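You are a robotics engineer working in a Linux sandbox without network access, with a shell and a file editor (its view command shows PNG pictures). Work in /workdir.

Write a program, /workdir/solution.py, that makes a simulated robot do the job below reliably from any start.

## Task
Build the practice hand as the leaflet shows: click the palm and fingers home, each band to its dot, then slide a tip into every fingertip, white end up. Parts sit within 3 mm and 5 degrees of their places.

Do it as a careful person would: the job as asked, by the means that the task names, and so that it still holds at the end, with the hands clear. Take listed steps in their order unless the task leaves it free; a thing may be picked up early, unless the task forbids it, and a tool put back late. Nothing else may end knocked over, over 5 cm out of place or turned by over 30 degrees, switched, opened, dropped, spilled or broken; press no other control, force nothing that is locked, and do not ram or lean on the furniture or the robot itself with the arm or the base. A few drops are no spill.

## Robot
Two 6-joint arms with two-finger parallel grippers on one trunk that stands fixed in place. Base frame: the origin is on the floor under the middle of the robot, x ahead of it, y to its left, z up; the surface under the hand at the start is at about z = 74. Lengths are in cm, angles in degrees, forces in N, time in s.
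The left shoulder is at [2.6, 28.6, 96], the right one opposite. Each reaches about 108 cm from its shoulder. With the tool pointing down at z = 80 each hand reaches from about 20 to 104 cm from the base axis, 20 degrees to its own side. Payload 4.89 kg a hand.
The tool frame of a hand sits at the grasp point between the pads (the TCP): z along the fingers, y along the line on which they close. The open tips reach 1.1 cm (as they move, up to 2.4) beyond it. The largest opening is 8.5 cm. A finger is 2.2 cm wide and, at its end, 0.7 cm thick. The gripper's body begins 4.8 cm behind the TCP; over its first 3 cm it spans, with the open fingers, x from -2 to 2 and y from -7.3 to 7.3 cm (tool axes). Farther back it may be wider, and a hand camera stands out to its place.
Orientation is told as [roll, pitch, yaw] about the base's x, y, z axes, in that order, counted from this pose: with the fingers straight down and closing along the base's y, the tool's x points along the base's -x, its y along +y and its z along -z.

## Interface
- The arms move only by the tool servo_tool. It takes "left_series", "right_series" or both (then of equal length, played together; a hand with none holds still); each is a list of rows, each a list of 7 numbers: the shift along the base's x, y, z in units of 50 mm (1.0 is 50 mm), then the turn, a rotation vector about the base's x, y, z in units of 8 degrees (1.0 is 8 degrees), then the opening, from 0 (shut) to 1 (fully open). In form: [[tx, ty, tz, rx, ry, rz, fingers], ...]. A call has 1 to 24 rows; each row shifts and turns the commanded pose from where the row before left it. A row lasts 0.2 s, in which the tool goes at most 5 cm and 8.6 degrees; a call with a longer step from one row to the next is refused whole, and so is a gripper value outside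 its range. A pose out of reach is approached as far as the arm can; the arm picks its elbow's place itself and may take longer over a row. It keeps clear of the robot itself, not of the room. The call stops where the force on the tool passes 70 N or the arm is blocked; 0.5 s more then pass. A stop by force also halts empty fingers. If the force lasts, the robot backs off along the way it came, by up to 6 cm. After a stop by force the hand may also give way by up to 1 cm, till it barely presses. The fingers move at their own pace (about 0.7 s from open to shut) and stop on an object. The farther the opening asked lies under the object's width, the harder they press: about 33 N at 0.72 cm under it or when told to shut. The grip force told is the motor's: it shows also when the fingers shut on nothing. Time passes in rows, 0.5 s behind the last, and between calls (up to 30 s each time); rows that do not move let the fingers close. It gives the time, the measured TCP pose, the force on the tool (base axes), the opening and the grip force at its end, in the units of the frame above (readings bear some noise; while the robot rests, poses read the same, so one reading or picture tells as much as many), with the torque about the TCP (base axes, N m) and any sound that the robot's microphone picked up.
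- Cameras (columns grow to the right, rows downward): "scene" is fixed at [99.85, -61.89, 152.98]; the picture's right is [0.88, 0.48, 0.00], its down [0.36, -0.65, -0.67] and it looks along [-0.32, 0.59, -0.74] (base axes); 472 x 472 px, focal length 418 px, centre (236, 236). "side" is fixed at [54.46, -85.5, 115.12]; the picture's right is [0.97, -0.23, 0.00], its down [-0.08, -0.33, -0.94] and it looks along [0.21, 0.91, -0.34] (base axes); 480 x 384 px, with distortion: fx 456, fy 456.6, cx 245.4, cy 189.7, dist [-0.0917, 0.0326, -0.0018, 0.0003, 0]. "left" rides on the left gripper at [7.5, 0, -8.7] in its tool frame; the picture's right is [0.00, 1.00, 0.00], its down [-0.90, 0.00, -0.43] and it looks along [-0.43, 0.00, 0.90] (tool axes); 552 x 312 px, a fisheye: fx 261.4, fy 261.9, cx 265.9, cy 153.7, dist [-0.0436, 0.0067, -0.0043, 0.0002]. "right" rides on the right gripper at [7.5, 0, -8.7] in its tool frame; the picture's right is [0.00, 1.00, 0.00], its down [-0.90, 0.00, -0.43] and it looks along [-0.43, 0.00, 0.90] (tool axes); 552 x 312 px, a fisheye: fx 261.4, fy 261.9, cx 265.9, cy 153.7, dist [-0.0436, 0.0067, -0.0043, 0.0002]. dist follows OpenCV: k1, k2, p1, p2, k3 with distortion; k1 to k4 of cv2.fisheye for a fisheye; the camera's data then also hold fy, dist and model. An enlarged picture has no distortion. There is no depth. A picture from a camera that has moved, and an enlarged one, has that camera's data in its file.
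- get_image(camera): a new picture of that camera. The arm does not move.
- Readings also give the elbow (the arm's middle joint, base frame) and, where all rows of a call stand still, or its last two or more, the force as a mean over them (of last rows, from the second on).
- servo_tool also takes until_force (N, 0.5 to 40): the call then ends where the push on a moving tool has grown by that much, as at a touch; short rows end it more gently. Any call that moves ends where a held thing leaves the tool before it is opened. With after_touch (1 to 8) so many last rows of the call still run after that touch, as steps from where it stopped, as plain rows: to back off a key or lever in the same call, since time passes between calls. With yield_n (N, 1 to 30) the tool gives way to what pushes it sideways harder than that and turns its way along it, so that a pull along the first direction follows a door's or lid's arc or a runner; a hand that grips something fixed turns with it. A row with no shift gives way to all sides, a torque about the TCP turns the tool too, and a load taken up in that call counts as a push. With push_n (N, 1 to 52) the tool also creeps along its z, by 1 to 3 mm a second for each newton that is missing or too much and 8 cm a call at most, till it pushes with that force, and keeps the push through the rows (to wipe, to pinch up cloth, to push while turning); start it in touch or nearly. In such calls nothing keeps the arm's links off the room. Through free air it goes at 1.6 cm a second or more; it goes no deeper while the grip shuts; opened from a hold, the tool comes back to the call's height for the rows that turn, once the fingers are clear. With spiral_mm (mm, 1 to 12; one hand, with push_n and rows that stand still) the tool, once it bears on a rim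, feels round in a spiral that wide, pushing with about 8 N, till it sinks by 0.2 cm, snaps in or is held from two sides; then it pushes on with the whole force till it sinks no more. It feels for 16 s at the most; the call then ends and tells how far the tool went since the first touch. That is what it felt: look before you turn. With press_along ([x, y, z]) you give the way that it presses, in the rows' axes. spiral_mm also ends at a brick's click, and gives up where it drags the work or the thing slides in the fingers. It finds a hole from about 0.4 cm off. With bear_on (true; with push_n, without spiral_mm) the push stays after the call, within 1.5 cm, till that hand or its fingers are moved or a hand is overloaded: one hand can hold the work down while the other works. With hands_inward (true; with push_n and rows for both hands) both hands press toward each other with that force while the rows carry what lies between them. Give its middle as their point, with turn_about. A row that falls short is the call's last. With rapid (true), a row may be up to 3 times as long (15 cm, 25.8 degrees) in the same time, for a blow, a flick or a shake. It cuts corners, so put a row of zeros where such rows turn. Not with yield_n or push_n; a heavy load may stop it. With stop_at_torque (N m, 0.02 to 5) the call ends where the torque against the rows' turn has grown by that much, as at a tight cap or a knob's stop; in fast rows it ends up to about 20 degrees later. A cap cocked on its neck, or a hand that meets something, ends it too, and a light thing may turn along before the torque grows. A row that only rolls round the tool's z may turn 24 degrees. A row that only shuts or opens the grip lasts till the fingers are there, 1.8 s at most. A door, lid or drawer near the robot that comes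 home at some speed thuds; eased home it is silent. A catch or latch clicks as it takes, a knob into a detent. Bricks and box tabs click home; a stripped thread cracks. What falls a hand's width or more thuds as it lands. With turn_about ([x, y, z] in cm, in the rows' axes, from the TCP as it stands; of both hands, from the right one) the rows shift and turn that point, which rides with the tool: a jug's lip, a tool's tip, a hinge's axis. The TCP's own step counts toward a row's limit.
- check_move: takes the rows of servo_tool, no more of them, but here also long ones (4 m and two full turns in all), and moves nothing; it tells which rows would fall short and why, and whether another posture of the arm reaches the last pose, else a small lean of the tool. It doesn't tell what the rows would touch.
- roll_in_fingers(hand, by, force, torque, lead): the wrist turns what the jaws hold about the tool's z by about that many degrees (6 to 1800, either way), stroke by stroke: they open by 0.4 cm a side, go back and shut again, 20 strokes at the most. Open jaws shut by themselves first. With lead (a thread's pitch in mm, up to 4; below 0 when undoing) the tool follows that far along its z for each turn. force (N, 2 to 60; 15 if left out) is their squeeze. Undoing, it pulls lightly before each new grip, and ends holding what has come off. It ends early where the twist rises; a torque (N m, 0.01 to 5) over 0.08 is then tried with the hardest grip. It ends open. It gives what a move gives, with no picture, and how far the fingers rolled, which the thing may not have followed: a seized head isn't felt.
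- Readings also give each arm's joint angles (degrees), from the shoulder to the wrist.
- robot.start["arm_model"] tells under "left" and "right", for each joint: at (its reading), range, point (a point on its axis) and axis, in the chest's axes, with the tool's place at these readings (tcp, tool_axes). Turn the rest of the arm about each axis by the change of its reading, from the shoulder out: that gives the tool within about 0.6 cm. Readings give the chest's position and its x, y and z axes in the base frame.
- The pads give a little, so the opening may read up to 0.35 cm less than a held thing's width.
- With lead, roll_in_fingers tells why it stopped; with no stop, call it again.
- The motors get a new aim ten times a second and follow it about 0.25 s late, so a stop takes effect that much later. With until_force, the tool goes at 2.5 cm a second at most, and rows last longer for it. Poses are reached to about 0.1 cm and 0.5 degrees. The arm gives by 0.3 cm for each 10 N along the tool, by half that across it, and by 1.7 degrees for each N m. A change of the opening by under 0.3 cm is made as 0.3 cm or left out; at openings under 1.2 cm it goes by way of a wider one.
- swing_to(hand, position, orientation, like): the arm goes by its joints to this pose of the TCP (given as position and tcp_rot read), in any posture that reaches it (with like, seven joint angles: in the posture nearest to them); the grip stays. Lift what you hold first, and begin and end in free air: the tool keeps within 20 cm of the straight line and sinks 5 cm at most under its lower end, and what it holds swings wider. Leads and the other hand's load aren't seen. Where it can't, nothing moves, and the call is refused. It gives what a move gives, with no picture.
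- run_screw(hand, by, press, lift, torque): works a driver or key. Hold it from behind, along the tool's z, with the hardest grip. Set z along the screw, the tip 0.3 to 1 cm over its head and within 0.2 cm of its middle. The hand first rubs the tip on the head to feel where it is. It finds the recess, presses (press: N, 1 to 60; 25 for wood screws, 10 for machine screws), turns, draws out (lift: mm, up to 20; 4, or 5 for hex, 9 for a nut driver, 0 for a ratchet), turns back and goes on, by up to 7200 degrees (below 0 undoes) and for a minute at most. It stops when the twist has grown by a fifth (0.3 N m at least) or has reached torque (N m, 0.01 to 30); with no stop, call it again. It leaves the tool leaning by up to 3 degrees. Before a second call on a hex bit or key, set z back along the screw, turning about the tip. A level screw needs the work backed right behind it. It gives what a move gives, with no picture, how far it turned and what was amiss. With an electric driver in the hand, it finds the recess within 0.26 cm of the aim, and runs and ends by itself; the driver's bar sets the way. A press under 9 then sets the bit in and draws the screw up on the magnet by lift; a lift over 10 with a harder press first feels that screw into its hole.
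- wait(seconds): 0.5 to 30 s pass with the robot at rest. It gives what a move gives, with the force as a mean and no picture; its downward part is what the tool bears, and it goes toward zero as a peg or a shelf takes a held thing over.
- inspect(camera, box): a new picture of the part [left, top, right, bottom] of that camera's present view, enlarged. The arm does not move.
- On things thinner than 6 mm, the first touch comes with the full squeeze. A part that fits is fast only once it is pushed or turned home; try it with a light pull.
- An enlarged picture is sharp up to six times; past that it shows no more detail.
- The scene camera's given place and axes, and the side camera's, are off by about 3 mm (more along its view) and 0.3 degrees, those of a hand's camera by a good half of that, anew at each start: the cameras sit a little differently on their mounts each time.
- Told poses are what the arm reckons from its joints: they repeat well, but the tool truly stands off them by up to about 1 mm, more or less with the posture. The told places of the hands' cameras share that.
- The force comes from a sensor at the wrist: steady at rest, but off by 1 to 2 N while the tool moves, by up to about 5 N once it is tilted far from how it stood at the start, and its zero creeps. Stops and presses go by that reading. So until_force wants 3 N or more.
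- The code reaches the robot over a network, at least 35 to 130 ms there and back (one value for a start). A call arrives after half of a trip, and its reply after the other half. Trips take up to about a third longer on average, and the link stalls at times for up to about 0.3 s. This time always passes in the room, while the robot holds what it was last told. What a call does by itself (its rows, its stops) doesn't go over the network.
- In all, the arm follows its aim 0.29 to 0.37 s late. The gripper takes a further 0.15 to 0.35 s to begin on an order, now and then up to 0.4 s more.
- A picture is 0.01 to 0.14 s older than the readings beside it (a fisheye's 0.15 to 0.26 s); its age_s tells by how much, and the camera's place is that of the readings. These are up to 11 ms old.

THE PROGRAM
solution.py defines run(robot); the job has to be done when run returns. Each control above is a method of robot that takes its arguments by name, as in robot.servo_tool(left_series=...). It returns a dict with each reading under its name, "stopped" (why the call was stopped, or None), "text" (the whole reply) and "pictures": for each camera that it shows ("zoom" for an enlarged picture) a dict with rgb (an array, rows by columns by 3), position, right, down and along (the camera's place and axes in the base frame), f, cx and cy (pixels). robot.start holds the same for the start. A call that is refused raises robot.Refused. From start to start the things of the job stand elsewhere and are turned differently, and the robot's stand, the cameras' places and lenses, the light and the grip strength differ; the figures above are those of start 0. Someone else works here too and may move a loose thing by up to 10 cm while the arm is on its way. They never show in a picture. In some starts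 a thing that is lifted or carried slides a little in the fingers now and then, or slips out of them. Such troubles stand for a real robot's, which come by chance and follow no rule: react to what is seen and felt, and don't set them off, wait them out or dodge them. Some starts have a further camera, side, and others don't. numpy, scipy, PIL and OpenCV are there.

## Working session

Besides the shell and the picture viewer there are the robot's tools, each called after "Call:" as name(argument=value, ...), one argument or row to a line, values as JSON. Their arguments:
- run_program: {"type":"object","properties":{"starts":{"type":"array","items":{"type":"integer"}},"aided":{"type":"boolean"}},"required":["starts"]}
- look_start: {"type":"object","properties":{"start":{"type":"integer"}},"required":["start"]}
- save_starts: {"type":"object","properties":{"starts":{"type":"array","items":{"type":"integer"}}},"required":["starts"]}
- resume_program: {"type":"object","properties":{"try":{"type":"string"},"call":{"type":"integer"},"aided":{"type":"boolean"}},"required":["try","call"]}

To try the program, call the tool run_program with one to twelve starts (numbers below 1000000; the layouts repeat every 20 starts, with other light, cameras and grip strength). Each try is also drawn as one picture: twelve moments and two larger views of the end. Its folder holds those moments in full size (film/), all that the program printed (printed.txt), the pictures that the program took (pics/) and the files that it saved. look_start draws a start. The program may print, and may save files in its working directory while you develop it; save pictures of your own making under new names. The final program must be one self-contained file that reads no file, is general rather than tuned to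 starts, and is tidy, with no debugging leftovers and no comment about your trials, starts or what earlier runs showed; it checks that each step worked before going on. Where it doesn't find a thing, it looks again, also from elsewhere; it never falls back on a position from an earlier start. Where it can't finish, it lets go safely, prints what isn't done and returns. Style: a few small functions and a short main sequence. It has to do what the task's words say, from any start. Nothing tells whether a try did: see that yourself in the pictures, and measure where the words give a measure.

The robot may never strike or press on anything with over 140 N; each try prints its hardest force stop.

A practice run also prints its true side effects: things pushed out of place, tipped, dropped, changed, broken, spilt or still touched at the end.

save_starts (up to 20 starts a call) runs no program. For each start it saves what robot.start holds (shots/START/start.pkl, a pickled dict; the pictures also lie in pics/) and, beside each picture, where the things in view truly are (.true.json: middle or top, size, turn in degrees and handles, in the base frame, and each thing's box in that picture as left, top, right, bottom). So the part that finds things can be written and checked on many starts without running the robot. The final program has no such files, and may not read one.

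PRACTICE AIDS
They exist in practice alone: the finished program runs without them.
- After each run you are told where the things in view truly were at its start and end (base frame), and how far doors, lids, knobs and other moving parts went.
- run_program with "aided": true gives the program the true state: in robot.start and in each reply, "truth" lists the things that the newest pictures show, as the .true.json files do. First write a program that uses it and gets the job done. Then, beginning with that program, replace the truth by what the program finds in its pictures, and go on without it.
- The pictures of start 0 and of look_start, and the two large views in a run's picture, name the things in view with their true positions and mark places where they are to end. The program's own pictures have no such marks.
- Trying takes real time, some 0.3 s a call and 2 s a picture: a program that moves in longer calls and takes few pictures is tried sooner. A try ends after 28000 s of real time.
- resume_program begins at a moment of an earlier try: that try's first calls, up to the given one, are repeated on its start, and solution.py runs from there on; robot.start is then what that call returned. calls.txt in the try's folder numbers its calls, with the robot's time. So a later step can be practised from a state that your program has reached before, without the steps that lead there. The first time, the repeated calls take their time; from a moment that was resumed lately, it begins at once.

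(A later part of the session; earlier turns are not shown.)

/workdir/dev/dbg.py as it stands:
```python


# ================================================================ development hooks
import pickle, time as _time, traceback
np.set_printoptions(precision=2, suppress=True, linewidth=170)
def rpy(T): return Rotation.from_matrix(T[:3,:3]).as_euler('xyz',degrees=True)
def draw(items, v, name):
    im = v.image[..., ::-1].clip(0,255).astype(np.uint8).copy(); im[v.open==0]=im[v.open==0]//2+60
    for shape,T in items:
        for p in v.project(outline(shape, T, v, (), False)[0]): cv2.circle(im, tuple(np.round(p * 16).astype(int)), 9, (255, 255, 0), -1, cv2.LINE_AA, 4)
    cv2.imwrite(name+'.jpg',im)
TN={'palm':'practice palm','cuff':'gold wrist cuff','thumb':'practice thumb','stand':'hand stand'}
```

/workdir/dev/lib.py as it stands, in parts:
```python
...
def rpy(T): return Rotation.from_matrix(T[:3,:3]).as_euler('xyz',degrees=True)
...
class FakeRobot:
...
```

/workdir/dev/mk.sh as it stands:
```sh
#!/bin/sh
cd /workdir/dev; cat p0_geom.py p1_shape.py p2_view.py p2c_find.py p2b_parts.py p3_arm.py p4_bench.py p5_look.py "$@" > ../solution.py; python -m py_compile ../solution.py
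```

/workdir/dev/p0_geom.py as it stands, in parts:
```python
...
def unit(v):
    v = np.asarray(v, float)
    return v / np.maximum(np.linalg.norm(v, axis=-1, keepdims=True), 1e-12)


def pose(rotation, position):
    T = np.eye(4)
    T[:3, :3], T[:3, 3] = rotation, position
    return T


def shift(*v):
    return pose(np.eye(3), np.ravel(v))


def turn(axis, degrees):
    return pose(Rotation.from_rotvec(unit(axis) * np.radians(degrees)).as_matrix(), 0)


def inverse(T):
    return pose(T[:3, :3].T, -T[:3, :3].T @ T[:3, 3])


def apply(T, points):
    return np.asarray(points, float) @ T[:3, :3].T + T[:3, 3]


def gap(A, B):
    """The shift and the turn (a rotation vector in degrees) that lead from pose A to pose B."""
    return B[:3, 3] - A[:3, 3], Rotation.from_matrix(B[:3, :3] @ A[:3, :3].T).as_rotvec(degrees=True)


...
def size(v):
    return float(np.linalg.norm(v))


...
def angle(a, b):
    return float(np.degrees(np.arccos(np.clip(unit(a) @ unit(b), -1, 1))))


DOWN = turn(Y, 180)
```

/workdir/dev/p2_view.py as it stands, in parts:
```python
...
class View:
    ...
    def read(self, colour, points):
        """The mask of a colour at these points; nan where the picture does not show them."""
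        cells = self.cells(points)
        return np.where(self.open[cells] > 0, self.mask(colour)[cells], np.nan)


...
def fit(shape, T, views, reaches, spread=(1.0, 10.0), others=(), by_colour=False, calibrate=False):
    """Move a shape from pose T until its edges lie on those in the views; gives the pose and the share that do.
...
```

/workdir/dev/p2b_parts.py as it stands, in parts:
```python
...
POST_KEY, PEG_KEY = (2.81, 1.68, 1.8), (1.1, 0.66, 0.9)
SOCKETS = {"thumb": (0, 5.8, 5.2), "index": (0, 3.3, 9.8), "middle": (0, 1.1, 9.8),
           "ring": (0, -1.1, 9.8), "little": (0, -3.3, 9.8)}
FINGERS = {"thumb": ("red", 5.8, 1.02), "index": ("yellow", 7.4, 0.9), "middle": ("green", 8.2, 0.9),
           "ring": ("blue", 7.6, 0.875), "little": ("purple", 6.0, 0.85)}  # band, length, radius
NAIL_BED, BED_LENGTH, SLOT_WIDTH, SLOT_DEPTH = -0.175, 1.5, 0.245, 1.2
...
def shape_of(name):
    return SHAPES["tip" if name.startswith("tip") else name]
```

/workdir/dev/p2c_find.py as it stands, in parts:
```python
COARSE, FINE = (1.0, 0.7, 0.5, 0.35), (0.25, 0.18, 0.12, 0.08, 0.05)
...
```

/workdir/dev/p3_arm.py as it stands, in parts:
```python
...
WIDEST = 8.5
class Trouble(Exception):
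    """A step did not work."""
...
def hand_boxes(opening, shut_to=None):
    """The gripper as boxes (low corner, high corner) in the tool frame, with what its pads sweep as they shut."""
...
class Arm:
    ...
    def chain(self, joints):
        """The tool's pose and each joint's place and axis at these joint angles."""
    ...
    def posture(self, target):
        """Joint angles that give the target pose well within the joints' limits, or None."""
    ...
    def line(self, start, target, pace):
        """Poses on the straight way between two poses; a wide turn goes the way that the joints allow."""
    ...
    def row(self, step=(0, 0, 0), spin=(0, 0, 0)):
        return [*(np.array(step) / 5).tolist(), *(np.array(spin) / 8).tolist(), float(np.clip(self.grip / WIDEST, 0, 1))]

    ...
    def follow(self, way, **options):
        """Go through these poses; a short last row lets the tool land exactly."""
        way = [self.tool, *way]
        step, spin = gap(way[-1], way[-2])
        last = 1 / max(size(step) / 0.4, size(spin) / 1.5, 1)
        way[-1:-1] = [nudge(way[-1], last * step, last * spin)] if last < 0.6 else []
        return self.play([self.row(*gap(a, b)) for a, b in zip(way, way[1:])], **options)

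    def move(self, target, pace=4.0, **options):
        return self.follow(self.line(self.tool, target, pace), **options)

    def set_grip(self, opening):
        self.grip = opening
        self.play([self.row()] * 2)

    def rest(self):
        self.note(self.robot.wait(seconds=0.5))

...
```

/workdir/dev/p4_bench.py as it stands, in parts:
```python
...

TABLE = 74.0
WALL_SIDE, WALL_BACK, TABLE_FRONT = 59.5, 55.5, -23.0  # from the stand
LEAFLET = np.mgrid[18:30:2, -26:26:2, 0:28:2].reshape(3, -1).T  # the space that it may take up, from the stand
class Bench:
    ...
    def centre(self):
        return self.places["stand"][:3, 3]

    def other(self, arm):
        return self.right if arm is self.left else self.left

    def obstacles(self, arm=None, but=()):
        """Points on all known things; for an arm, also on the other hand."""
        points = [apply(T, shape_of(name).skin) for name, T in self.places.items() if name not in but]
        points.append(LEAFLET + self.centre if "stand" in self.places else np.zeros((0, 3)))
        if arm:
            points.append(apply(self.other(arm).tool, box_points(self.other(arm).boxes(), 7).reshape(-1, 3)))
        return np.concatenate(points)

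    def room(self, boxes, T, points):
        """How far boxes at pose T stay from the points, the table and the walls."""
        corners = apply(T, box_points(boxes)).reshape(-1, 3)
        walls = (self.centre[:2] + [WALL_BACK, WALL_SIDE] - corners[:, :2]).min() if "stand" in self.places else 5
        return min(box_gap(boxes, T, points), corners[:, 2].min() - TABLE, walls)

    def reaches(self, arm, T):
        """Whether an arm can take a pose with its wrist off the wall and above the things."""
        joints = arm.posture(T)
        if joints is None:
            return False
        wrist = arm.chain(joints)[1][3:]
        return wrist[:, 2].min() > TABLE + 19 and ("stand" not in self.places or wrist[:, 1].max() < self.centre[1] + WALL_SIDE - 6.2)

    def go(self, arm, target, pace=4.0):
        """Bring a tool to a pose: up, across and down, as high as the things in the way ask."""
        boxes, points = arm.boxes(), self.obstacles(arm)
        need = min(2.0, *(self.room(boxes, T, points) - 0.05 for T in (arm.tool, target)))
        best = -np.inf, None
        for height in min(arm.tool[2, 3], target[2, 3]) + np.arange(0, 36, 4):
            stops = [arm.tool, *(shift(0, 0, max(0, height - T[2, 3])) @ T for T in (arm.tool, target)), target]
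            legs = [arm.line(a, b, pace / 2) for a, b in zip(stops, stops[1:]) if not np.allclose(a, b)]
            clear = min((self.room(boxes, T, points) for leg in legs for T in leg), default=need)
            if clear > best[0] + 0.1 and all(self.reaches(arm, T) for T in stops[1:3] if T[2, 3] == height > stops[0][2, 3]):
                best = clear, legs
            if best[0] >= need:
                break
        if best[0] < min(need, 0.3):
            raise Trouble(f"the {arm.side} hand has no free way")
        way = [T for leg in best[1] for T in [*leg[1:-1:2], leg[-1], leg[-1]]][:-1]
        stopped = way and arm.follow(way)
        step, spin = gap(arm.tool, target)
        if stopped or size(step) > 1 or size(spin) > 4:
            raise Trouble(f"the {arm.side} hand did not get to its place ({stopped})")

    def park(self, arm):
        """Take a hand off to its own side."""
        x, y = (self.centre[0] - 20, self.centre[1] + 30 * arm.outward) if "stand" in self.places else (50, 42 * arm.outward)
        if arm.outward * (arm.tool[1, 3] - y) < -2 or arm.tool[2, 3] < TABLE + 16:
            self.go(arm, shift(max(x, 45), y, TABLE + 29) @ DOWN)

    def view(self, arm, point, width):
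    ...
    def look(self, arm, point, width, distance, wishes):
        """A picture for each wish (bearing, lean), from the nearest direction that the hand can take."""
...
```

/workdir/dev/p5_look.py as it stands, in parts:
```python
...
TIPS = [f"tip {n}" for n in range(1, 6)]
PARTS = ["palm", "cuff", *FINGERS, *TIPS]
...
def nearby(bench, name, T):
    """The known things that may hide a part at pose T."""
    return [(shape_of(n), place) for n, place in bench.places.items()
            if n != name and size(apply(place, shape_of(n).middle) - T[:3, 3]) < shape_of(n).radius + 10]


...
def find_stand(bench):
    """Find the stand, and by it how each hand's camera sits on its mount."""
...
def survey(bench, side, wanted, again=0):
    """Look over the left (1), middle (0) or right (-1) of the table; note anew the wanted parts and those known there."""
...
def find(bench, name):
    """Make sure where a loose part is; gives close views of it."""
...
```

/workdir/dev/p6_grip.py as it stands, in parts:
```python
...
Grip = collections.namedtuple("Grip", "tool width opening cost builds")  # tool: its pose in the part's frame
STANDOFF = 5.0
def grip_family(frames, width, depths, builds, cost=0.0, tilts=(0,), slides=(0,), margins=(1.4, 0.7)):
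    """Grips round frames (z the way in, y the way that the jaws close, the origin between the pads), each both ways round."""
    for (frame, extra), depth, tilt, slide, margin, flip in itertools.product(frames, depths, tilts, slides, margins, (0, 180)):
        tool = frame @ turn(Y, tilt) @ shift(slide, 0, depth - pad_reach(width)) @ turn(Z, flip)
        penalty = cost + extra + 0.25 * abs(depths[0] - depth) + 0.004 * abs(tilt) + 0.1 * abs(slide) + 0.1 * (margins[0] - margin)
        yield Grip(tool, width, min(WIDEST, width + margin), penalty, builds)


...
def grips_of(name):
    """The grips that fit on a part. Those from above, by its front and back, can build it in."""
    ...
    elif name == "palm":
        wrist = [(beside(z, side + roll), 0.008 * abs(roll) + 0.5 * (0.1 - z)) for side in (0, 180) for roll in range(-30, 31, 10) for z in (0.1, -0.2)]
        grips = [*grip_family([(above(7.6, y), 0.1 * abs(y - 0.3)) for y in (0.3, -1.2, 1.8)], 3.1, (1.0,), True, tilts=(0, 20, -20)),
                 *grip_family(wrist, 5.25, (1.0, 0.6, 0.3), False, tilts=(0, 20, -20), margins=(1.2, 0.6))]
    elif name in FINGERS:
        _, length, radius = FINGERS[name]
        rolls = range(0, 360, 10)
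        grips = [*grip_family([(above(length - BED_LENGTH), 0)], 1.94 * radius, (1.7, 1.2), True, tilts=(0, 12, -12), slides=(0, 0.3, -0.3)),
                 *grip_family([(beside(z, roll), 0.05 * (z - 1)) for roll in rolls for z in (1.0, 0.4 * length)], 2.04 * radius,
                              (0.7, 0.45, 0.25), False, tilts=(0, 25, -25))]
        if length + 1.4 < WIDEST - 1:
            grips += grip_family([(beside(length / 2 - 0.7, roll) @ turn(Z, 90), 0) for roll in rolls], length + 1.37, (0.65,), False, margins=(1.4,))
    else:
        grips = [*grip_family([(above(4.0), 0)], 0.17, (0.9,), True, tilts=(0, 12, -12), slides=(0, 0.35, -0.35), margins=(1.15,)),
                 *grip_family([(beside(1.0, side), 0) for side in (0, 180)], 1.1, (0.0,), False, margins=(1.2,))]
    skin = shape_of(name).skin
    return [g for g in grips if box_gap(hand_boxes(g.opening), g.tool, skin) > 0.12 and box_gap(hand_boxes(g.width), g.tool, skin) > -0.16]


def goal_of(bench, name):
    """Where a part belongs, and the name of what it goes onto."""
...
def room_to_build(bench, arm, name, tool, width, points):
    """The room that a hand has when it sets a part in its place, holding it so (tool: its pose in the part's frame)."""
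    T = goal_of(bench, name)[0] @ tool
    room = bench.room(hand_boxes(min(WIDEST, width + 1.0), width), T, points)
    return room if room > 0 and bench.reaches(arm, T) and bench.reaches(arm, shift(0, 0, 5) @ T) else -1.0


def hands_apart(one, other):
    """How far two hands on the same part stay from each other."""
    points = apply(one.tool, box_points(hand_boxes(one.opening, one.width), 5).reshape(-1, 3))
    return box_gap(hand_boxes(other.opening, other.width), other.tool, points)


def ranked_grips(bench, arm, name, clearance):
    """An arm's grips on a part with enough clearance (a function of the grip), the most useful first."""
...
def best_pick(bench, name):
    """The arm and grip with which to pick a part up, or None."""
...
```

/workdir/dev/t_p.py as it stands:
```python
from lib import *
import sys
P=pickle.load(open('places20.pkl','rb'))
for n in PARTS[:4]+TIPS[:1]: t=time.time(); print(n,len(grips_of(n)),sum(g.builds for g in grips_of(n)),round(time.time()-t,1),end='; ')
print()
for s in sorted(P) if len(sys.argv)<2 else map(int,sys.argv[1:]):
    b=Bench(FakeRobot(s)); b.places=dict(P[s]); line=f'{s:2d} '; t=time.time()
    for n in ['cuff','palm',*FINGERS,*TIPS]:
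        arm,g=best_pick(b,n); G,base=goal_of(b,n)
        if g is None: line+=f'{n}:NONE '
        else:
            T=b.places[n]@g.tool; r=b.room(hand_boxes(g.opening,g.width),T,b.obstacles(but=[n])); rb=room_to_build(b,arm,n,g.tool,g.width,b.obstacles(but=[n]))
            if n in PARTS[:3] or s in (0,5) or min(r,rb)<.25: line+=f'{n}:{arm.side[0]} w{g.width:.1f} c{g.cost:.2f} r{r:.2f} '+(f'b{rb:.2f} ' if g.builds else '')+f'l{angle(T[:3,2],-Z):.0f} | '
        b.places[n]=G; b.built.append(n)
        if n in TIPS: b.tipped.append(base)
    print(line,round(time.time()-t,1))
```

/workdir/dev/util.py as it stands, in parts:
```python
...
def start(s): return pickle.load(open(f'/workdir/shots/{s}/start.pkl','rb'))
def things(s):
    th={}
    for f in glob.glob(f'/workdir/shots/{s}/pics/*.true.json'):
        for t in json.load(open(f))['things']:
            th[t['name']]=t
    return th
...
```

View /workdir/start0/pics/000_scene.png

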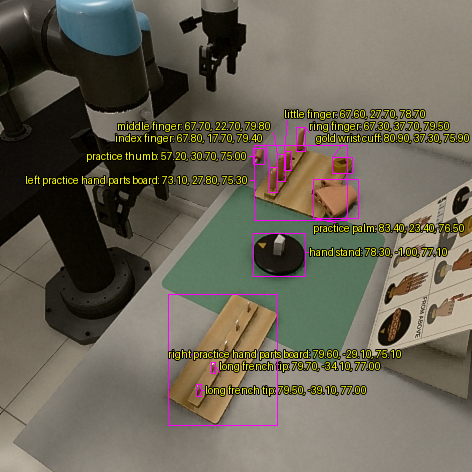

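```bash
cd /workdir/dev; cat > t_q.py <<'EOF'
from lib import *
b=Bench(FakeRobot(0)); a=b.left
for T in (shift(70,30,75)@DOWN, shift(70,30,75)@turn(Y,-40)@DOWN, shift(70,30,75)@turn(Y,40)@DOWN,shift(70,30,75)@turn(X,40)@DOWN,shift(70,30,75)@turn(X,-40)@DOWN):
    j=a.posture(T); print(j, None if j is None else a.chain(j)[1].round(1).tolist())
print(b.left.robot.start['arm_model']['left'])
EOF
python t_q.py; cat util.py
```

```text
[ -1.244  40.376  97.662 138.034  89.998  -1.27 ] [[6.0, 42.0, 96.0], [6.3, 28.2, 96.0], [33.5, 41.9, 128.4], [59.7, 42.5, 99.2], [60.0, 29.8, 99.2], [70.0, 30.0, 89.2]]
[ -1.653  46.661 119.285 205.93   88.923  -1.288] [[6.0, 42.0, 96.0], [6.4, 28.2, 96.0], [36.9, 42.2, 125.1], [46.4, 42.5, 87.1], [46.8, 29.8, 87.1], [60.9, 30.0, 85.9]]
[-0.996 59.561 57.022 76.584 90.651 -0.785] [[6.0, 42.0, 96.0], [6.2, 28.2, 96.0], [42.6, 41.9, 117.5], [77.7, 42.6, 100.0], [77.9, 29.9, 100.0], [79.1, 30.0, 85.9]]
[ 12.22   48.666  88.524 127.131 128.92   15.755] [[6.0, 42.0, 96.0], [3.1, 28.5, 96.0], [37.0, 34.6, 124.0], [63.1, 28.9, 95.3], [60.4, 16.5, 95.3], [70.0, 20.9, 85.9]]
[-15.232  43.34   99.349 130.239  51.671 -19.598] [[6.0, 42.0, 96.0], [9.6, 28.7, 96.0], [34.3, 49.0, 126.9], [57.2, 55.2, 95.7], [60.6, 43.0, 95.7], [70.0, 39.1, 85.9]]
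{'at': [14.35, 5.94, 0.0, 96.26, 102.18, 89.97, 14.45], 'range': [[-170.0, 170.0], [-95.0, 112.0], [0.0, 0.0], [2.0, 164.0], [-66.0, 273.0], [-170.0, 170.0], [-175.0, 175.0]], 'point': [[6.0, 42.0, 0.0], [2.58, 28.63, 0.0], [2.58, 28.63, 0.0], [10.09, 40.23, 42.27], [47.21, 30.73, 33.99], [44.06, 18.43, 33.99], [53.74, 15.95, 23.98]], 'axis': [[0.0, 0.0, -1.0], [0.2479, 0.9688, 0.0], [0.0, 0.0, 0.0], [0.2479, 0.9688, 0.0], [-0.2479, -0.9688, 0.0], [0.9688, -0.2479, -0.0003], [0.0004, 0.0004, 1.0]], 'slides': [False, False, False, False, False, False, False], 'tcp': [53.74, 15.94, 9.78], 'tool_axes': [[-1.0, -0.0018, 0.0004], [-0.0018, 1.0, -0.0004], [-0.0004, -0.0004, -1.0]]}
import json,glob,pickle,numpy as np,cv2
def start(s): return pickle.load(open(f'/workdir/shots/{s}/start.pkl','rb'))
def things(s):
    th={}
    for f in glob.glob(f'/workdir/shots/{s}/pics/*.true.json'):
        for t in json.load(open(f))['things']:
            th[t['name']]=t
    return th
def grid(ims,cols):
    ims=list(ims)
    while len(ims)%cols: ims.append(ims[0]*0)
    return np.vstack([np.hstack(ims[i:i+cols]) for i in range(0,len(ims),cols)])
def data(s): return pickle.load(open(f'/workdir/runs/006_start{s}/data.pkl','rb'))
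S6=[0,1,2,3,5,6,7,8,9,10,11,12]
```

```bash
cd /workdir/dev; python - <<'EOF'
s=open('p4_bench.py').read()
old=s[s.index('    def reaches'):s.index('    def park')]
new='''    def reaches(self, arm, T):
        """Whether an arm can take a pose with its wrist off the wall, the table and the things."""
        joints = arm.posture(T)
        if joints is None:
            return False
        wrist = arm.chain(joints)[1][3:5]
        if wrist[:, 2].min() < TABLE + 12 or "stand" in self.places and wrist[:, 1].max() > self.centre[1] + WALL_SIDE - 6.2:
            return False
        return wrist[:, 2].min() > TABLE + 35 or np.linalg.norm(self.obstacles()[::5, None] - wrist, axis=2).min(initial=99) > 9

    def go(self, arm, target, pace=4.0):
        """Bring a tool to a pose: up, across and down, as high as the things in the way ask."""
        boxes, points = arm.boxes(), self.obstacles(arm)
        tight = [min(BERTH, self.room(boxes, T, points)) for T in (arm.tool, target)]
        best = -np.inf, None
        for height in min(arm.tool[2, 3], target[2, 3]) + np.arange(0, 36, 3):
            stops = [arm.tool, *(shift(0, 0, max(0, height - T[2, 3])) @ T for T in (arm.tool, target)), target]
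            if not all(self.reaches(arm, T) for T, end in zip(stops[1:3], stops[::3]) if T[2, 3] > end[2, 3]):
                continue
            legs = [[] if np.allclose(a, b) else arm.line(a, b, pace / 2) for a, b in zip(stops, stops[1:])]
            rooms = [min((self.room(boxes, T, points) for T in leg), default=BERTH) for leg in legs]
            lack = min(rooms[0] - min(tight[0], 0.5), rooms[1] - BERTH, rooms[2] - min(tight[1], 0.5))
            if lack > best[0] + 0.1 and all(room > min(need, 0.3) - 0.15 for room, need in zip(rooms, (tight[0], min(tight), tight[1]))):
                best = lack, legs
            if best[0] > -0.15:
                break
        if best[1] is None:
            raise Trouble(f"the {arm.side} hand has no free way")
        way = [T for leg in best[1] if leg for T in [*leg[1:-1:2], leg[-1], leg[-1]]][:-1]
        stopped = way and arm.follow(way)
        step, spin = gap(arm.tool, target)
        if stopped or size(step) > 1 or size(spin) > 4:
            raise Trouble(f"the {arm.side} hand did not get to its place ({stopped})")

'''
s=s.replace(old,new).replace("TABLE = 74.0\n","TABLE, BERTH = 74.0, 2.5  # the table's height, and how far a travelling hand stays from things\n")
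open('p4_bench.py','w').write(s)
EOF
time python t_p.py 0 1 2 3 4 5 6 7 8 9
```

```text
palm 898 36 2.8; cuff 144 144 0.2; thumb 2736 72 2.5; index 2664 72 2.2; tip 1 22 18 0.0; 
 0 cuff:l w4.6 c0.09 r0.78 b0.70 l0 | palm:l w5.2 c0.10 r0.46 l12 | thumb:l w2.1 c0.11 r0.51 l5 | index:l w1.7 c0.00 r2.34 b3.03 l0 | middle:l w1.7 c0.03 r3.25 b0.61 l0 | ring:l w1.7 c0.03 r4.43 b0.58 l0 | little:l w1.6 c0.03 r2.83 b0.48 l0 | tip 1:r w0.2 c0.03 r1.93 b0.29 l0 | tip 2:r w0.2 c0.03 r1.93 b0.43 l0 | tip 3:r w0.2 c0.03 r1.93 b0.43 l0 | tip 4:r w0.2 c0.03 r1.93 b0.43 l0 | tip 5:r w0.2 c0.00 r1.93 b0.43 l0 |  23.8
 1 cuff:l w4.6 c0.16 r0.71 b1.00 l11 | palm:l w5.2 c0.00 r1.17 l11 | thumb:l w2.1 c0.13 r0.25 l1 |  16.0
 2 cuff:l w4.6 c0.09 r0.62 b0.70 l0 | palm:l w5.2 c0.26 r0.54 l11 | thumb:l w7.2 c0.00 r0.37 l1 |  20.6
 3 cuff:l w4.6 c0.24 r0.52 b0.50 l20 | palm:l w3.1 c0.00 r3.19 b4.20 l0 | thumb:l w2.1 c0.18 r0.41 l20 | tip 1:r w0.2 c0.00 r1.93 b-1.00 l0 |  16.7
 4 cuff:l w6.0 c0.29 r0.82 b0.70 l0 | palm:l w3.1 c0.00 r4.88 b4.20 l0 | thumb:l w2.1 c0.06 r0.50 l8 |  15.0
 5 cuff:l w4.6 c0.09 r0.79 b0.70 l0 | palm:l w5.2 c0.00 r0.93 l4 | thumb:l w2.1 c0.06 r0.45 l3 | index:l w1.7 c0.00 r2.34 b3.03 l0 | middle:l w1.7 c0.03 r3.25 b0.61 l0 | ring:l w1.7 c0.03 r4.43 b0.58 l0 | little:l w1.6 c0.03 r2.83 b0.48 l0 | tip 1:r w0.2 c0.00 r1.93 b-1.00 l0 | tip 2:r w0.2 c0.03 r1.93 b0.43 l0 | tip 3:r w0.2 c0.00 r1.93 b-1.00 l0 | tip 4:r w0.2 c0.05 r1.46 b0.33 l12 | tip 5:r w0.2 c0.05 r1.45 b0.35 l12 |  19.9
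 6 cuff:l w4.6 c0.09 r0.78 b0.70 l0 | palm:l w5.2 c0.17 r0.48 l11 | thumb:l w2.1 c0.11 r0.24 l10 |  16.5
 7 cuff:l w4.6 c0.09 r0.75 b0.70 l0 | palm:l w5.2 c0.08 r0.41 l5 | thumb:l w2.1 c0.11 r0.59 l1 |  15.8
 8 cuff:l w6.0 c0.44 r0.56 b0.50 l20 | palm:l w5.2 c0.08 r0.47 l18 | thumb:l w2.1 c0.11 r0.60 l2 |  14.7
 9 cuff:l w4.6 c0.09 r0.76 b0.70 l0 | palm:l w5.2 c0.08 r0.35 l11 | thumb:NONE  20.3
real	3m7.469s
user	3m2.097s
sys	0m4.818s
```

```bash
cd /workdir/dev; cat > t_q.py <<'EOF'
from lib import *
P=pickle.load(open('places20.pkl','rb'))
for s in (3,5):
    b=Bench(FakeRobot(s)); b.places=dict(P[s]); print(b.centre, rpy(b.places['stand']), rpy(b.places['right board']))
    for n in ['cuff','palm',*FINGERS]: b.places[n]=goal_of(b,n)[0]; b.built.append(n)
    G=goal_of(b,'tip 1')[0]
    for g in grips_of('tip 1')[:6]:
        T=G@g.tool; print(b.room(hand_boxes(1.17,.17),T,b.obstacles(but=['tip 1'])), b.right.posture(T), b.right.posture(b.places['tip 1']@g.tool))
EOF
python t_q.py
```

```text
[73.245 13.915 73.89 ] [-0.025  0.041 -0.111] [ -0.193  -0.329 -20.974]
0.08725166123755113 None [  6.057  26.293 112.296 138.791  90.322 -62.972]
0.08725166123755113 None [  6.058  26.303 112.279 138.784  90.322 117.029]
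-0.09237393244831571 None [  5.729  26.066 112.686 138.955  90.32  -63.299]
-0.09237393244831571 None [  5.731  26.076 112.669 138.948  90.32  116.702]
0.28509133820364374 None [  6.382  26.521 111.904 138.625  90.323 -62.647]
0.2850913382036402 None [  6.383  26.531 111.886 138.617  90.323 117.354]
[78.337  9.051 73.959] [-0.004  0.018 -0.119] [ 0.052 -0.29  20.316]
0.08725166123753691 None [  -0.017   44.966   78.267  123.495   89.857 -110.313]
0.08725166123753691 None [ -0.025  44.952  78.296 123.509  89.857  69.678]
-0.09237393244831749 None [  -0.275   45.037   78.131  123.429   89.856 -110.571]
-0.09237393244831926 None [ -0.283  45.023  78.159 123.443  89.856  69.421]
0.2850913382036455 None [   0.242   44.897   78.4    123.559   89.858 -110.055]
0.2850913382036473 None [  0.234  44.882  78.428 123.573  89.858  69.937]
```

```bash
cd /workdir/dev; cat > t_q.py <<'EOF'
from lib import *
P=pickle.load(open('places20.pkl','rb'))
def need(arm,T,tl=(0,10,20,30,40)):
    for t in tl:
        if arm.posture(T@turn(X,-t*arm.outward)@turn(Z,90)@DOWN) is not None or arm.posture(T@turn(X,-t*arm.outward)@turn(Z,-90)@DOWN) is not None: return str(t//10)
    return '-'
for s in range(20):
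    b=Bench(FakeRobot(s)); b.places=dict(P[s]); S=b.places['stand']; line=f'{s:2d} {b.centre[:2].round(0)} '
    for arm in (b.right,b.left):
        line+=arm.side+' palm '+need(arm,S@shift(0,0,3.8+8.9+5))+' thumb '+need(arm,S@shift(0,5.8,3.8+5.2+5+4))+' tipgoals '
        for f in FINGERS: line+=need(arm,S@shift(0,0,3.8)@shift(SOCKETS[f])@shift(0,0,FINGERS[f][1]+2.7+4))
        line+=' racks '+''.join(need(arm,b.places[t]@shift(0,0,5.4+5)) for t in sorted(TIPS,key=lambda t:-b.places[t][1,3]))+' | '
    print(line)
EOF
python t_q.py
```

```text
 0 [78. -1.] right palm 0 thumb 0 tipgoals 00000 racks 00000 | left palm 0 thumb 0 tipgoals 00000 racks 23--- | 
 1 [73.  9.] right palm 0 thumb 0 tipgoals 01000 racks 00000 | left palm 0 thumb 0 tipgoals 00000 racks 00123 | 
 2 [58.  9.] right palm 0 thumb 0 tipgoals 00000 racks 00000 | left palm 0 thumb 0 tipgoals 00000 racks 00000 | 
 3 [73. 14.] right palm 0 thumb 1 tipgoals 12110 racks 00000 | left palm 0 thumb 0 tipgoals 00000 racks 00000 | 
 4 [68.  4.] right palm 0 thumb 0 tipgoals 00000 racks 00000 | left palm 0 thumb 0 tipgoals 00000 racks 00023 | 
 5 [78.  9.] right palm 0 thumb 1 tipgoals 22210 racks 00000 | left palm 0 thumb 0 tipgoals 00000 racks 00123 | 
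 6 [68. -1.] right palm 0 thumb 0 tipgoals 00000 racks 00000 | left palm 0 thumb 0 tipgoals 00000 racks 00012 | 
 7 [73.  9.] right palm 0 thumb 0 tipgoals 01000 racks 00000 | left palm 0 thumb 0 tipgoals 00000 racks 00001 | 
 8 [73. -1.] right palm 0 thumb 0 tipgoals 00000 racks 00000 | left palm 0 thumb 0 tipgoals 00000 racks 123-- | 
 9 [73.  4.] right palm 0 thumb 0 tipgoals 00000 racks 00000 | left palm 0 thumb 0 tipgoals 00000 racks 00123 | 
10 [73. -1.] right palm 0 thumb 0 tipgoals 00000 racks 00000 | left palm 0 thumb 0 tipgoals 00000 racks 1234- | 
11 [58. -1.] right palm 0 thumb 0 tipgoals 00000 racks 00000 | left palm 0 thumb 0 tipgoals 00000 racks 00013 | 
12 [63. 14.] right palm 0 thumb 0 tipgoals 00000 racks 00000 | left palm 0 thumb 0 tipgoals 00000 racks 00000 | 
13 [73. -1.] right palm 0 thumb 0 tipgoals 00000 racks 00000 | left palm 0 thumb 0 tipgoals 00000 racks 124-- | 
14 [63.  9.] right palm 0 thumb 0 tipgoals 00000 racks 00000 | left palm 0 thumb 0 tipgoals 00000 racks 00001 | 
15 [73. -1.] right palm 0 thumb 0 tipgoals 00000 racks 00000 | left palm 0 thumb 0 tipgoals 00000 racks 00123 | 
16 [68.  4.] right palm 0 thumb 0 tipgoals 00000 racks 00000 | left palm 0 thumb 0 tipgoals 00000 racks 00013 | 
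17 [63.  9.] right palm 0 thumb 0 tipgoals 00000 racks 00000 | left palm 0 thumb 0 tipgoals 00000 racks 00001 | 
18 [73. -1.] right palm 0 thumb 0 tipgoals 00000 racks 00000 | left palm 0 thumb 0 tipgoals 00000 racks 0124- | 
19 [68. -1.] right palm 0 thumb 0 tipgoals 00000 racks 00000 | left palm 0 thumb 0 tipgoals 00000 racks 00023 | 
```

```bash
cd /workdir/dev; python - <<'EOF'
s=open('p6_grip.py').read()
s=s.replace("""                              (0.7, 0.45, 0.25), False, tilts=(0, 25, -25))]
        if length""","""                              (0.7, 0.45, 0.25), False, tilts=(0, 25, -25)),
                 *grip_family([(shift(0, 0, -0.7) @ turn(Z, 90), 0.2)], PEG_KEY[2], (0.45,), False, margins=(1.4,))]
        if length""").replace("for z in (1.0, 0.4 * length)]","for z in (1.2, 0.42 * length)]").replace("0.05 * (z - 1))","0.05 * (z - 1.2))")
s=s.replace("tilts=(0, 12, -12), slides=(0, 0.35, -0.35)","tilts=(0, 10, -10, 20, -20), slides=(0, 0.35, -0.35)")
open('p6_grip.py','w').write(s)
EOF
cat > p7_build.py <<'EOF'


# ---------------------------------------------------------------- picking up and handing over


def creep(arm, target, force, step=0.3):
    """Go straight to a pose in short rows; tells whether the hand met something on the way."""
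    return bool(arm.move(target, step, until_force=force))


def part_view(bench, arm, name, T):
    shape = shape_of(name)
    return bench.view(arm, apply(T, shape.middle), 2 * shape.radius + 2)


def take(bench, arm, name, grip, T):
    """Bring a hand to a part at about pose T, look once more, and shut the jaws on it; gives the part's pose."""
    arm.set_grip(grip.opening)
    bench.go(arm, T @ grip.tool @ shift(0, 0, -STANDOFF))
    arm.rest()
    T, merit = recognise(shape_of(name), [T], [part_view(bench, arm, name, T)], nearby(bench, name, T), spread=(0.1, 0.7), coarse=())
    if merit < 0.45:
        raise Trouble("it is no longer where it was")
    target = T @ grip.tool
    arm.move(target @ shift(0, 0, -3.5), 1.0)
    touched = creep(arm, target, 5)
    if touched and size(gap(arm.tool, target)[0]) > 0.4:
        arm.move(target @ shift(0, 0, -STANDOFF), 1.0)
        raise Trouble("something is in the way of the jaws")
    arm.set_grip(0)
    if abs(arm.opening - grip.width + 0.1) > 0.5:
        arm.set_grip(grip.opening)
        arm.move(target @ shift(0, 0, -STANDOFF), 1.0)
        raise Trouble("the jaws missed it")
    return T


def check_hold(bench, arm):
    """Look at what a hand holds, and note how it sits there."""
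    arm.rest()
    name, T = arm.holds, arm.tool @ arm.in_hand
    T, merit = recognise(shape_of(name), [T], [part_view(bench, arm, name, T)], spread=(0.15, 3.0), coarse=())
    if merit < 0.4:
        raise Trouble("it has slipped")
    arm.in_hand = inverse(arm.tool) @ T


def pick(bench, name):
    """Find a part and lift it; gives the arm that holds it."""
    find(bench, name)
    arm, grip = best_pick(bench, name)
    if arm is None:
        raise Trouble("no grip fits on it")
    bench.park(bench.other(arm))
    T = take(bench, arm, name, grip, bench.places[name])
    del bench.places[name]
    arm.holds, arm.in_hand = name, inverse(arm.tool) @ T
    arm.move(shift(0, 0, 4) @ arm.tool, 0.7)
    check_hold(bench, arm)
    return arm


def present_grip(arm):
    return Grip(inverse(arm.in_hand), arm.opening, arm.opening + 1.0, 0.0, False)


def meeting(bench, giver, grip):
    """A pose of the held part at which the other hand can take it with a grip, or None."""
    taker, held = bench.other(giver), inverse(giver.in_hand)
    one, two = held[:3, 2], grip.tool[:3, 2]
    if not 50 < angle(one, two) < 140:
        return None
    across, up = giver.outward * unit(two - one), -unit(one + two)
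    level = pose(np.array([np.cross(across, up), across, up]), 0) @ shift(-(held[:3, 3] + grip.tool[:3, 3]) / 2)
    points = bench.obstacles()
    for yaw, pitch, height in sorted(itertools.product((0, 25, -25), (0, -20), (13, 18, 24)), key=lambda c: abs(c[0]) + abs(c[1]) + c[2]):
        T = shift(bench.centre[0] - 14, bench.centre[1] / 2, TABLE + height) @ turn(Z, yaw) @ turn(Y, pitch) @ level
        poses = [(giver, giver.boxes(), T @ held), *((taker, hand_boxes(grip.opening), T @ grip.tool @ shift(0, 0, -back)) for back in (0, STANDOFF))]
        if all(bench.room(boxes, tool, points) > BERTH and bench.reaches(arm, tool) for arm, boxes, tool in poses):
            return T
    return None


def hand_over(bench, giver):
    """Let the other hand take the part with a more useful grip; gives that arm."""
    taker, name, held = bench.other(giver), giver.holds, present_grip(giver)
    for _, grip in ranked_grips(bench, taker, name, lambda g: hands_apart(held, g) - 0.15)[:40]:
        T = meeting(bench, giver, grip)
        if T is not None:
            break
    else:
        raise Trouble("the other hand cannot take it")
    bench.park(taker)
    bench.go(giver, T @ held.tool)
    check_hold(bench, giver)
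    T = take(bench, taker, name, grip, giver.tool @ giver.in_hand)
    giver.set_grip(min(WIDEST, held.opening))
    giver.holds, taker.holds, taker.in_hand = None, name, inverse(taker.tool) @ T
    giver.move(giver.tool @ shift(0, 0, -STANDOFF - 2), 1.5)
    check_hold(bench, taker)
    return taker


# ---------------------------------------------------------------- building in


def depth_of(name):
    """How far a part goes onto, or into, what takes it."""
    return {"cuff": 4.6, "palm": 2.4}.get(name, 1.4 if name in FINGERS else SLOT_DEPTH)


def measure(bench, arm, point, width):
    """See with both hands' cameras how the held part stands to what takes it."""
    name, base = arm.holds, goal_of(bench, arm.holds)[1]
    arm.rest()
    T = arm.tool @ arm.in_hand
    views = [bench.view(a, point, width) for a in (arm, bench.other(arm))]
    others = nearby(bench, base, bench.places[base]) + [(shape_of(name), T)]
    for view in views:
        seen, share = fit(shape_of(base), bench.places[base], [view], (0.4, 0.3) + FINE, (0.15, 0.01), others)
        view.pose = shift(bench.places[base][:3, 3] - seen[:3, 3]) @ view.pose
    T, merit = recognise(shape_of(name), [T], views, nearby(bench, name, T), spread=(0.3, 3.0), coarse=())
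    if merit < 0.4:
        raise Trouble("it has slipped")
    arm.in_hand = inverse(arm.tool) @ T


def build_in(bench, arm):
    name, observer = arm.holds, bench.other(arm)
    goal, base = goal_of(bench, name)
    depth = depth_of(name)
    mouth = apply(goal, [0, 0, 0 if name in FINGERS else depth])

    def tool_at(height):
        return goal @ shift(0, 0, height) @ inverse(arm.in_hand)

    bench.park(observer)
    bench.go(arm, tool_at(depth + 1.5 + BED_LENGTH * (name in TIPS)))
    bench.look(observer, mouth, 10, 27, [(-40 * observer.outward, 55)])
    width = 14 if base == "stand" else 9
    measure(bench, arm, mouth + Z, width)
    arm.move(tool_at(depth + 0.6), 0.4)
    measure(bench, arm, mouth + Z, width)
    creep(arm, tool_at(-0.1), 5, 0.15)
    arm.play([arm.row()] * 10, push_n=25)
    arm.set_grip(min(WIDEST, arm.opening + 1.0))
    arm.holds = None
    bench.places[name] = goal
    bench.built.append(name)
    if name in TIPS:
        bench.tipped.append(base)
    arm.move(arm.tool @ shift(0, 0, -STANDOFF), 1.0)


def install(bench, name):
    arm = pick(bench, name)
    for _ in range(3):
        if room_to_build(bench, arm, name, inverse(arm.in_hand), arm.opening, bench.obstacles()) > 0 and angle(arm.in_hand[:3, 2], -Z) < 35:
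            return build_in(bench, arm)
        arm = hand_over(bench, arm)
    raise Trouble("no hand can build it in")
EOF
cat >> dbg.py <<'EOF'
import sys
CNT=[0]
_recognise=recognise; _play=Arm.play; _note=Arm.note
def tag(): return '/'.join(f.name for f in traceback.extract_stack() if f.name in('pick','take','check_hold','hand_over','measure','build_in','examine','survey','verify','seat','press','creep','find_stand'))
def recognise(shape,starts,views,others=(),*a,**k):
    T,m=_recognise(shape,starts,views,others,*a,**k); t=tag()
    if T is not None and not('survey' in t or 'find_stand' in t):
        CNT[0]+=1; d=gap(starts[0]@shift(shape.middle),T@shift(shape.middle))
        print(f'[{CNT[0]}] {t} merit {m:.2f} moved {d[0]} {d[1]}')
        if 'examine' not in t:
            for i,v in enumerate(views): draw([(shape,T),*others],v,f'v{CNT[0]:03d}_{i}')
    return T,m
def play(self,rows,**o):
    before=self.tool; r=_play(self,rows,**o)
    if o or r or not np.any(np.array(rows)[:,:6]):
        x=self.reply['text']; extra=' | '.join(l for l in x.split('\n') if not l.startswith(('left_','right_','chest','time')))
        print(f"  t{self.reply['time']:.0f} {tag()} {self.side} {len(rows)} {o} went {gap(before,self.tool)[0]} at {self.tool[:3,3]} F {self.force} open {self.opening} {extra[:300]}")
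    return r
Arm.play=play
EOF
cat > e4.py <<'EOF'
def run(robot):
    b=Bench(robot)
    try:
        find_stand(b)
        survey(b,1,PARTS[:7]); survey(b,-1,TIPS)
        for n in ['cuff','palm',*FINGERS,'tip 1']:
            print('=====',n); install(b,n)
        for a in (b.left,b.right): b.park(a)
    except Exception: traceback.print_exc(file=sys.stdout)
EOF
sed -i 's/p5_look.py "/p5_look.py p6_grip.py p7_build.py "/' mk.sh; ./mk.sh dbg.py e4.py
```

```text
(no output)
```

Call:
run_program(
  starts=[13],
  aided=true,
)

```text
start 13: the program ran to its end; ended at 198 s after 113 calls; force stops 0; side effects: hand palm is still touched; picture: runs/010_start13/film.png
truly, at the start (base frame, cm): hand stand middle [73.3, -1.0, 77.1], turned -90.0 degrees; gold wrist cuff middle [72.3, 44.0, 75.1], turned 2.0 degrees; long french tip middle [74.9, -21.0, 77.0], turned -102.0 degrees; long french tip middle [73.9, -25.9, 77.0], turned -102.0 degrees; long french tip middle [73.1, -30.8, 77.0], turned -102.0 degrees; long french tip middle [72.1, -35.7, 77.0], turned -102.0 degrees; long french tip middle [70.9, -40.6, 77.0], turned -102.0 degrees; practice palm middle [77.6, 25.4, 79.7], turned -26.0 degrees; practice thumb middle [60.1, 26.1, 75.8], turned -82.0 degrees; index finger middle [63.8, 18.2, 79.4], turned -90.0 degrees; middle finger middle [63.8, 23.2, 79.8], turned -90.0 degrees; ring finger middle [63.8, 38.2, 79.5], turned -90.0 degrees; little finger middle [63.8, 28.2, 78.7], turned -90.0 degrees; left practice hand parts board middle [69.3, 28.2, 75.3], turned -90.0 degrees; right practice hand parts board middle [73.0, -30.8, 75.1], turned -102.0 degrees
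truly, at the end (base frame, cm): hand stand middle [73.3, -1.0, 77.1], turned -90.0 degrees; gold wrist cuff middle [73.3, -1.0, 76.7], turned -90.0 degrees; long french tip middle [74.9, -21.0, 77.0], turned -102.0 degrees; long french tip middle [73.9, -25.9, 77.0], turned -102.0 degrees; long french tip middle [73.1, -30.8, 77.0], turned -102.0 degrees; long french tip middle [72.1, -35.7, 77.0], turned -102.0 degrees; long french tip middle [70.9, -40.6, 77.0], turned -102.0 degrees; practice palm middle [77.5, 25.4, 83.6], turned -26.0 degrees; practice thumb middle [60.1, 26.1, 75.8], turned -82.0 degrees; index finger middle [63.8, 18.2, 79.4], turned -90.0 degrees; middle finger middle [63.8, 23.2, 79.8], turned -90.0 degrees; ring finger middle [63.8, 38.2, 79.5], turned -90.0 degrees; little finger middle [63.8, 28.2, 78.7], turned -90.0 degrees; left practice hand parts board middle [69.3, 28.2, 75.3], turned -90.0 degrees; right practice hand parts board middle [73.0, -30.8, 75.1], turned -102.0 degrees; practice hand leaflet middle [110.5, -3.3, 87.3], turned -109.0 degrees
 0.] at [70.22 42.75 92.52] F [-0.1 -0.3 -1.3] open 7.45 left joints allow a turn about the tool's z of: [190.0, -150.0]
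[2] pick/take merit 0.89 moved [ 0.02 -0.04  0.01] [ 0.06  0.05 -0.03]
  t120 pick/take/creep left 12 {'until_force': 5} went [-0.15  1.03 -3.25] at [72.21 43.25 76.62] F [ 0.1 -0.1 -1.4] open 7.45 left joints allow a turn about the tool's z of: [260.0, -80.0]
  t122 pick/take left 2 {} went [ 0.   -0.01  0.03] at [72.21 43.24 76.65] F [-0.2 -0.5 -1.6] open 5.88 left joints allow a turn about the tool's z of: [260.0, -80.0]
[3] pick/check_hold merit 0.91 moved [-0.11  0.05 -0.03] [ 0.09 -0.07  0.32]
[4] build_in/measure merit 0.88 moved [-0.05 -0.08  0.01] [-0.03  0.19 -0.06]
[5] build_in/measure merit 0.88 moved [ 0.04  0.03 -0.01] [ 0.11 -0.12  0.23]
  t151 build_in/creep left 36 {'until_force': 5} went [-0.01 -0.02 -5.22] at [72.59 -1.   78.26] F [-1.2  0.4  1.7] open 5.88 left joints allow a turn about the tool's z of: [200.0, -150.0]
  t153 build_in left 10 {'push_n': 25} went [ 0.02 -0.03 -0.02] at [72.61 -1.03 78.24] F [-14.9   3.1  21.2] open 5.88 left joints allow a turn about the tool's z of: [200.0, -150.0]
  t156 build_in left 2 {} went [-0.03  0.01  0.01] at [72.58 -1.02 78.25] F [-0.7 -0.4 -1.8] open 6.83 left joints allow a turn about the tool's z of: [200.0, -150.0]
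===== palm
[6] pick/examine merit 0.74 moved [ 0.05 -0.04 -0.08] [ 0.09 -0.23 -0.2 ]
  t185 pick/take left 2 {} went [0. 0. 0.] at [80.28 26.05 97.1 ] F [-0.4  0.  -0.2] open 4.56 left joints allow a turn about the tool's z of: [190.0, -150.0]
[7] pick/take merit 0.74 moved [-0.01  0.02  0.01] [ 0.07 -0.    0.  ]
  t193 pick/take/creep left 12 {'until_force': 5} went [ 0.03 -0.03 -3.49] at [78.38 24.91 83.57] F [0.  0.  0.1] open 4.56 left joints allow a turn about the tool's z of: [150.0, -190.0]
  t195 pick/take left 2 {} went [-0.01  0.02  0.08] at [78.37 24.93 83.65] F [-0.8  0.4  1.2] open 2.52 left joints allow a turn about the tool's z of: [150.0, -190.0]
[8] pick/check_hold merit 0.38 moved [ 0.03  0.07 -0.02] [ 1.33 -0.58  0.18]
Traceback (most recent call last):
  File "solution.py", line 1164, in run
    print('=====',n); install(b,n)
                      ~~~~~~~^^^^^
  File "solution.py", line 1121, in install
    arm = pick(bench, name)
  File "solution.py", line 1024, in pick
    check_hold(bench, arm)
    ~~~~~~~~~~^^^^^^^^^^^^
  File "solution.py", line 1009, in check_hold
    raise Trouble("it has slipped")
<run_path>.Trouble: it has slipped
```

```bash
cd /workdir/runs/010_start13; ls; head -5 printed.txt; cat ../../dev/mont.py; python ../../dev/mont.py /workdir/v/a.jpg 4 400 v002_0.jpg v003_0.jpg v004_0.jpg v004_1.jpg v005_0.jpg v005_1.jpg v007_0.jpg v008_0.jpg
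```

```text
calls.txt
film
film.png
pics
printed.txt
solution.py
v002_0.jpg
v003_0.jpg
v004_0.jpg
v004_1.jpg
v005_0.jpg
v005_1.jpg
v007_0.jpg
v008_0.jpg
===== cuff
[1] pick/examine merit 0.89 moved [-0.02  0.01 -0.04] [ 0.07 -0.03 -0.2 ]
  t111 pick/take left 2 {} went [0. 0. 0.] at [70.22 42.75 92.52] F [-0.1 -0.3 -1.3] open 7.45 left joints allow a turn about the tool's z of: [190.0, -150.0]
[2] pick/take merit 0.89 moved [ 0.02 -0.04  0.01] [ 0.06  0.05 -0.03]
  t120 pick/take/creep left 12 {'until_force': 5} went [-0.15  1.03 -3.25] at [72.21 43.25 76.62] F [ 0.1 -0.1 -1.4] open 7.45 left joints allow a turn about the tool's z of: [260.0, -80.0]
import sys, cv2, numpy as np
out, cols, size = sys.argv[1], int(sys.argv[2]), int(sys.argv[3])
ims=[]
for f in sys.argv[4:]:
    i=cv2.imread(f); s=size/max(i.shape[:2]); i=cv2.resize(i,None,fx=s,fy=s,interpolation=cv2.INTER_AREA if s<1 else cv2.INTER_CUBIC)
    c=np.zeros((size,size,3),np.uint8); c[:i.shape[0],:i.shape[1]]=i[:size,:size]
    cv2.putText(c,f.split('/')[-1][:-4],(3,14),0,0.5,(0,255,255),1); ims.append(c)
while len(ims)%cols: ims.append(ims[0]*0)
cv2.imwrite(out,np.vstack([np.hstack(ims[i:i+cols]) for i in range(0,len(ims),cols)]))
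```

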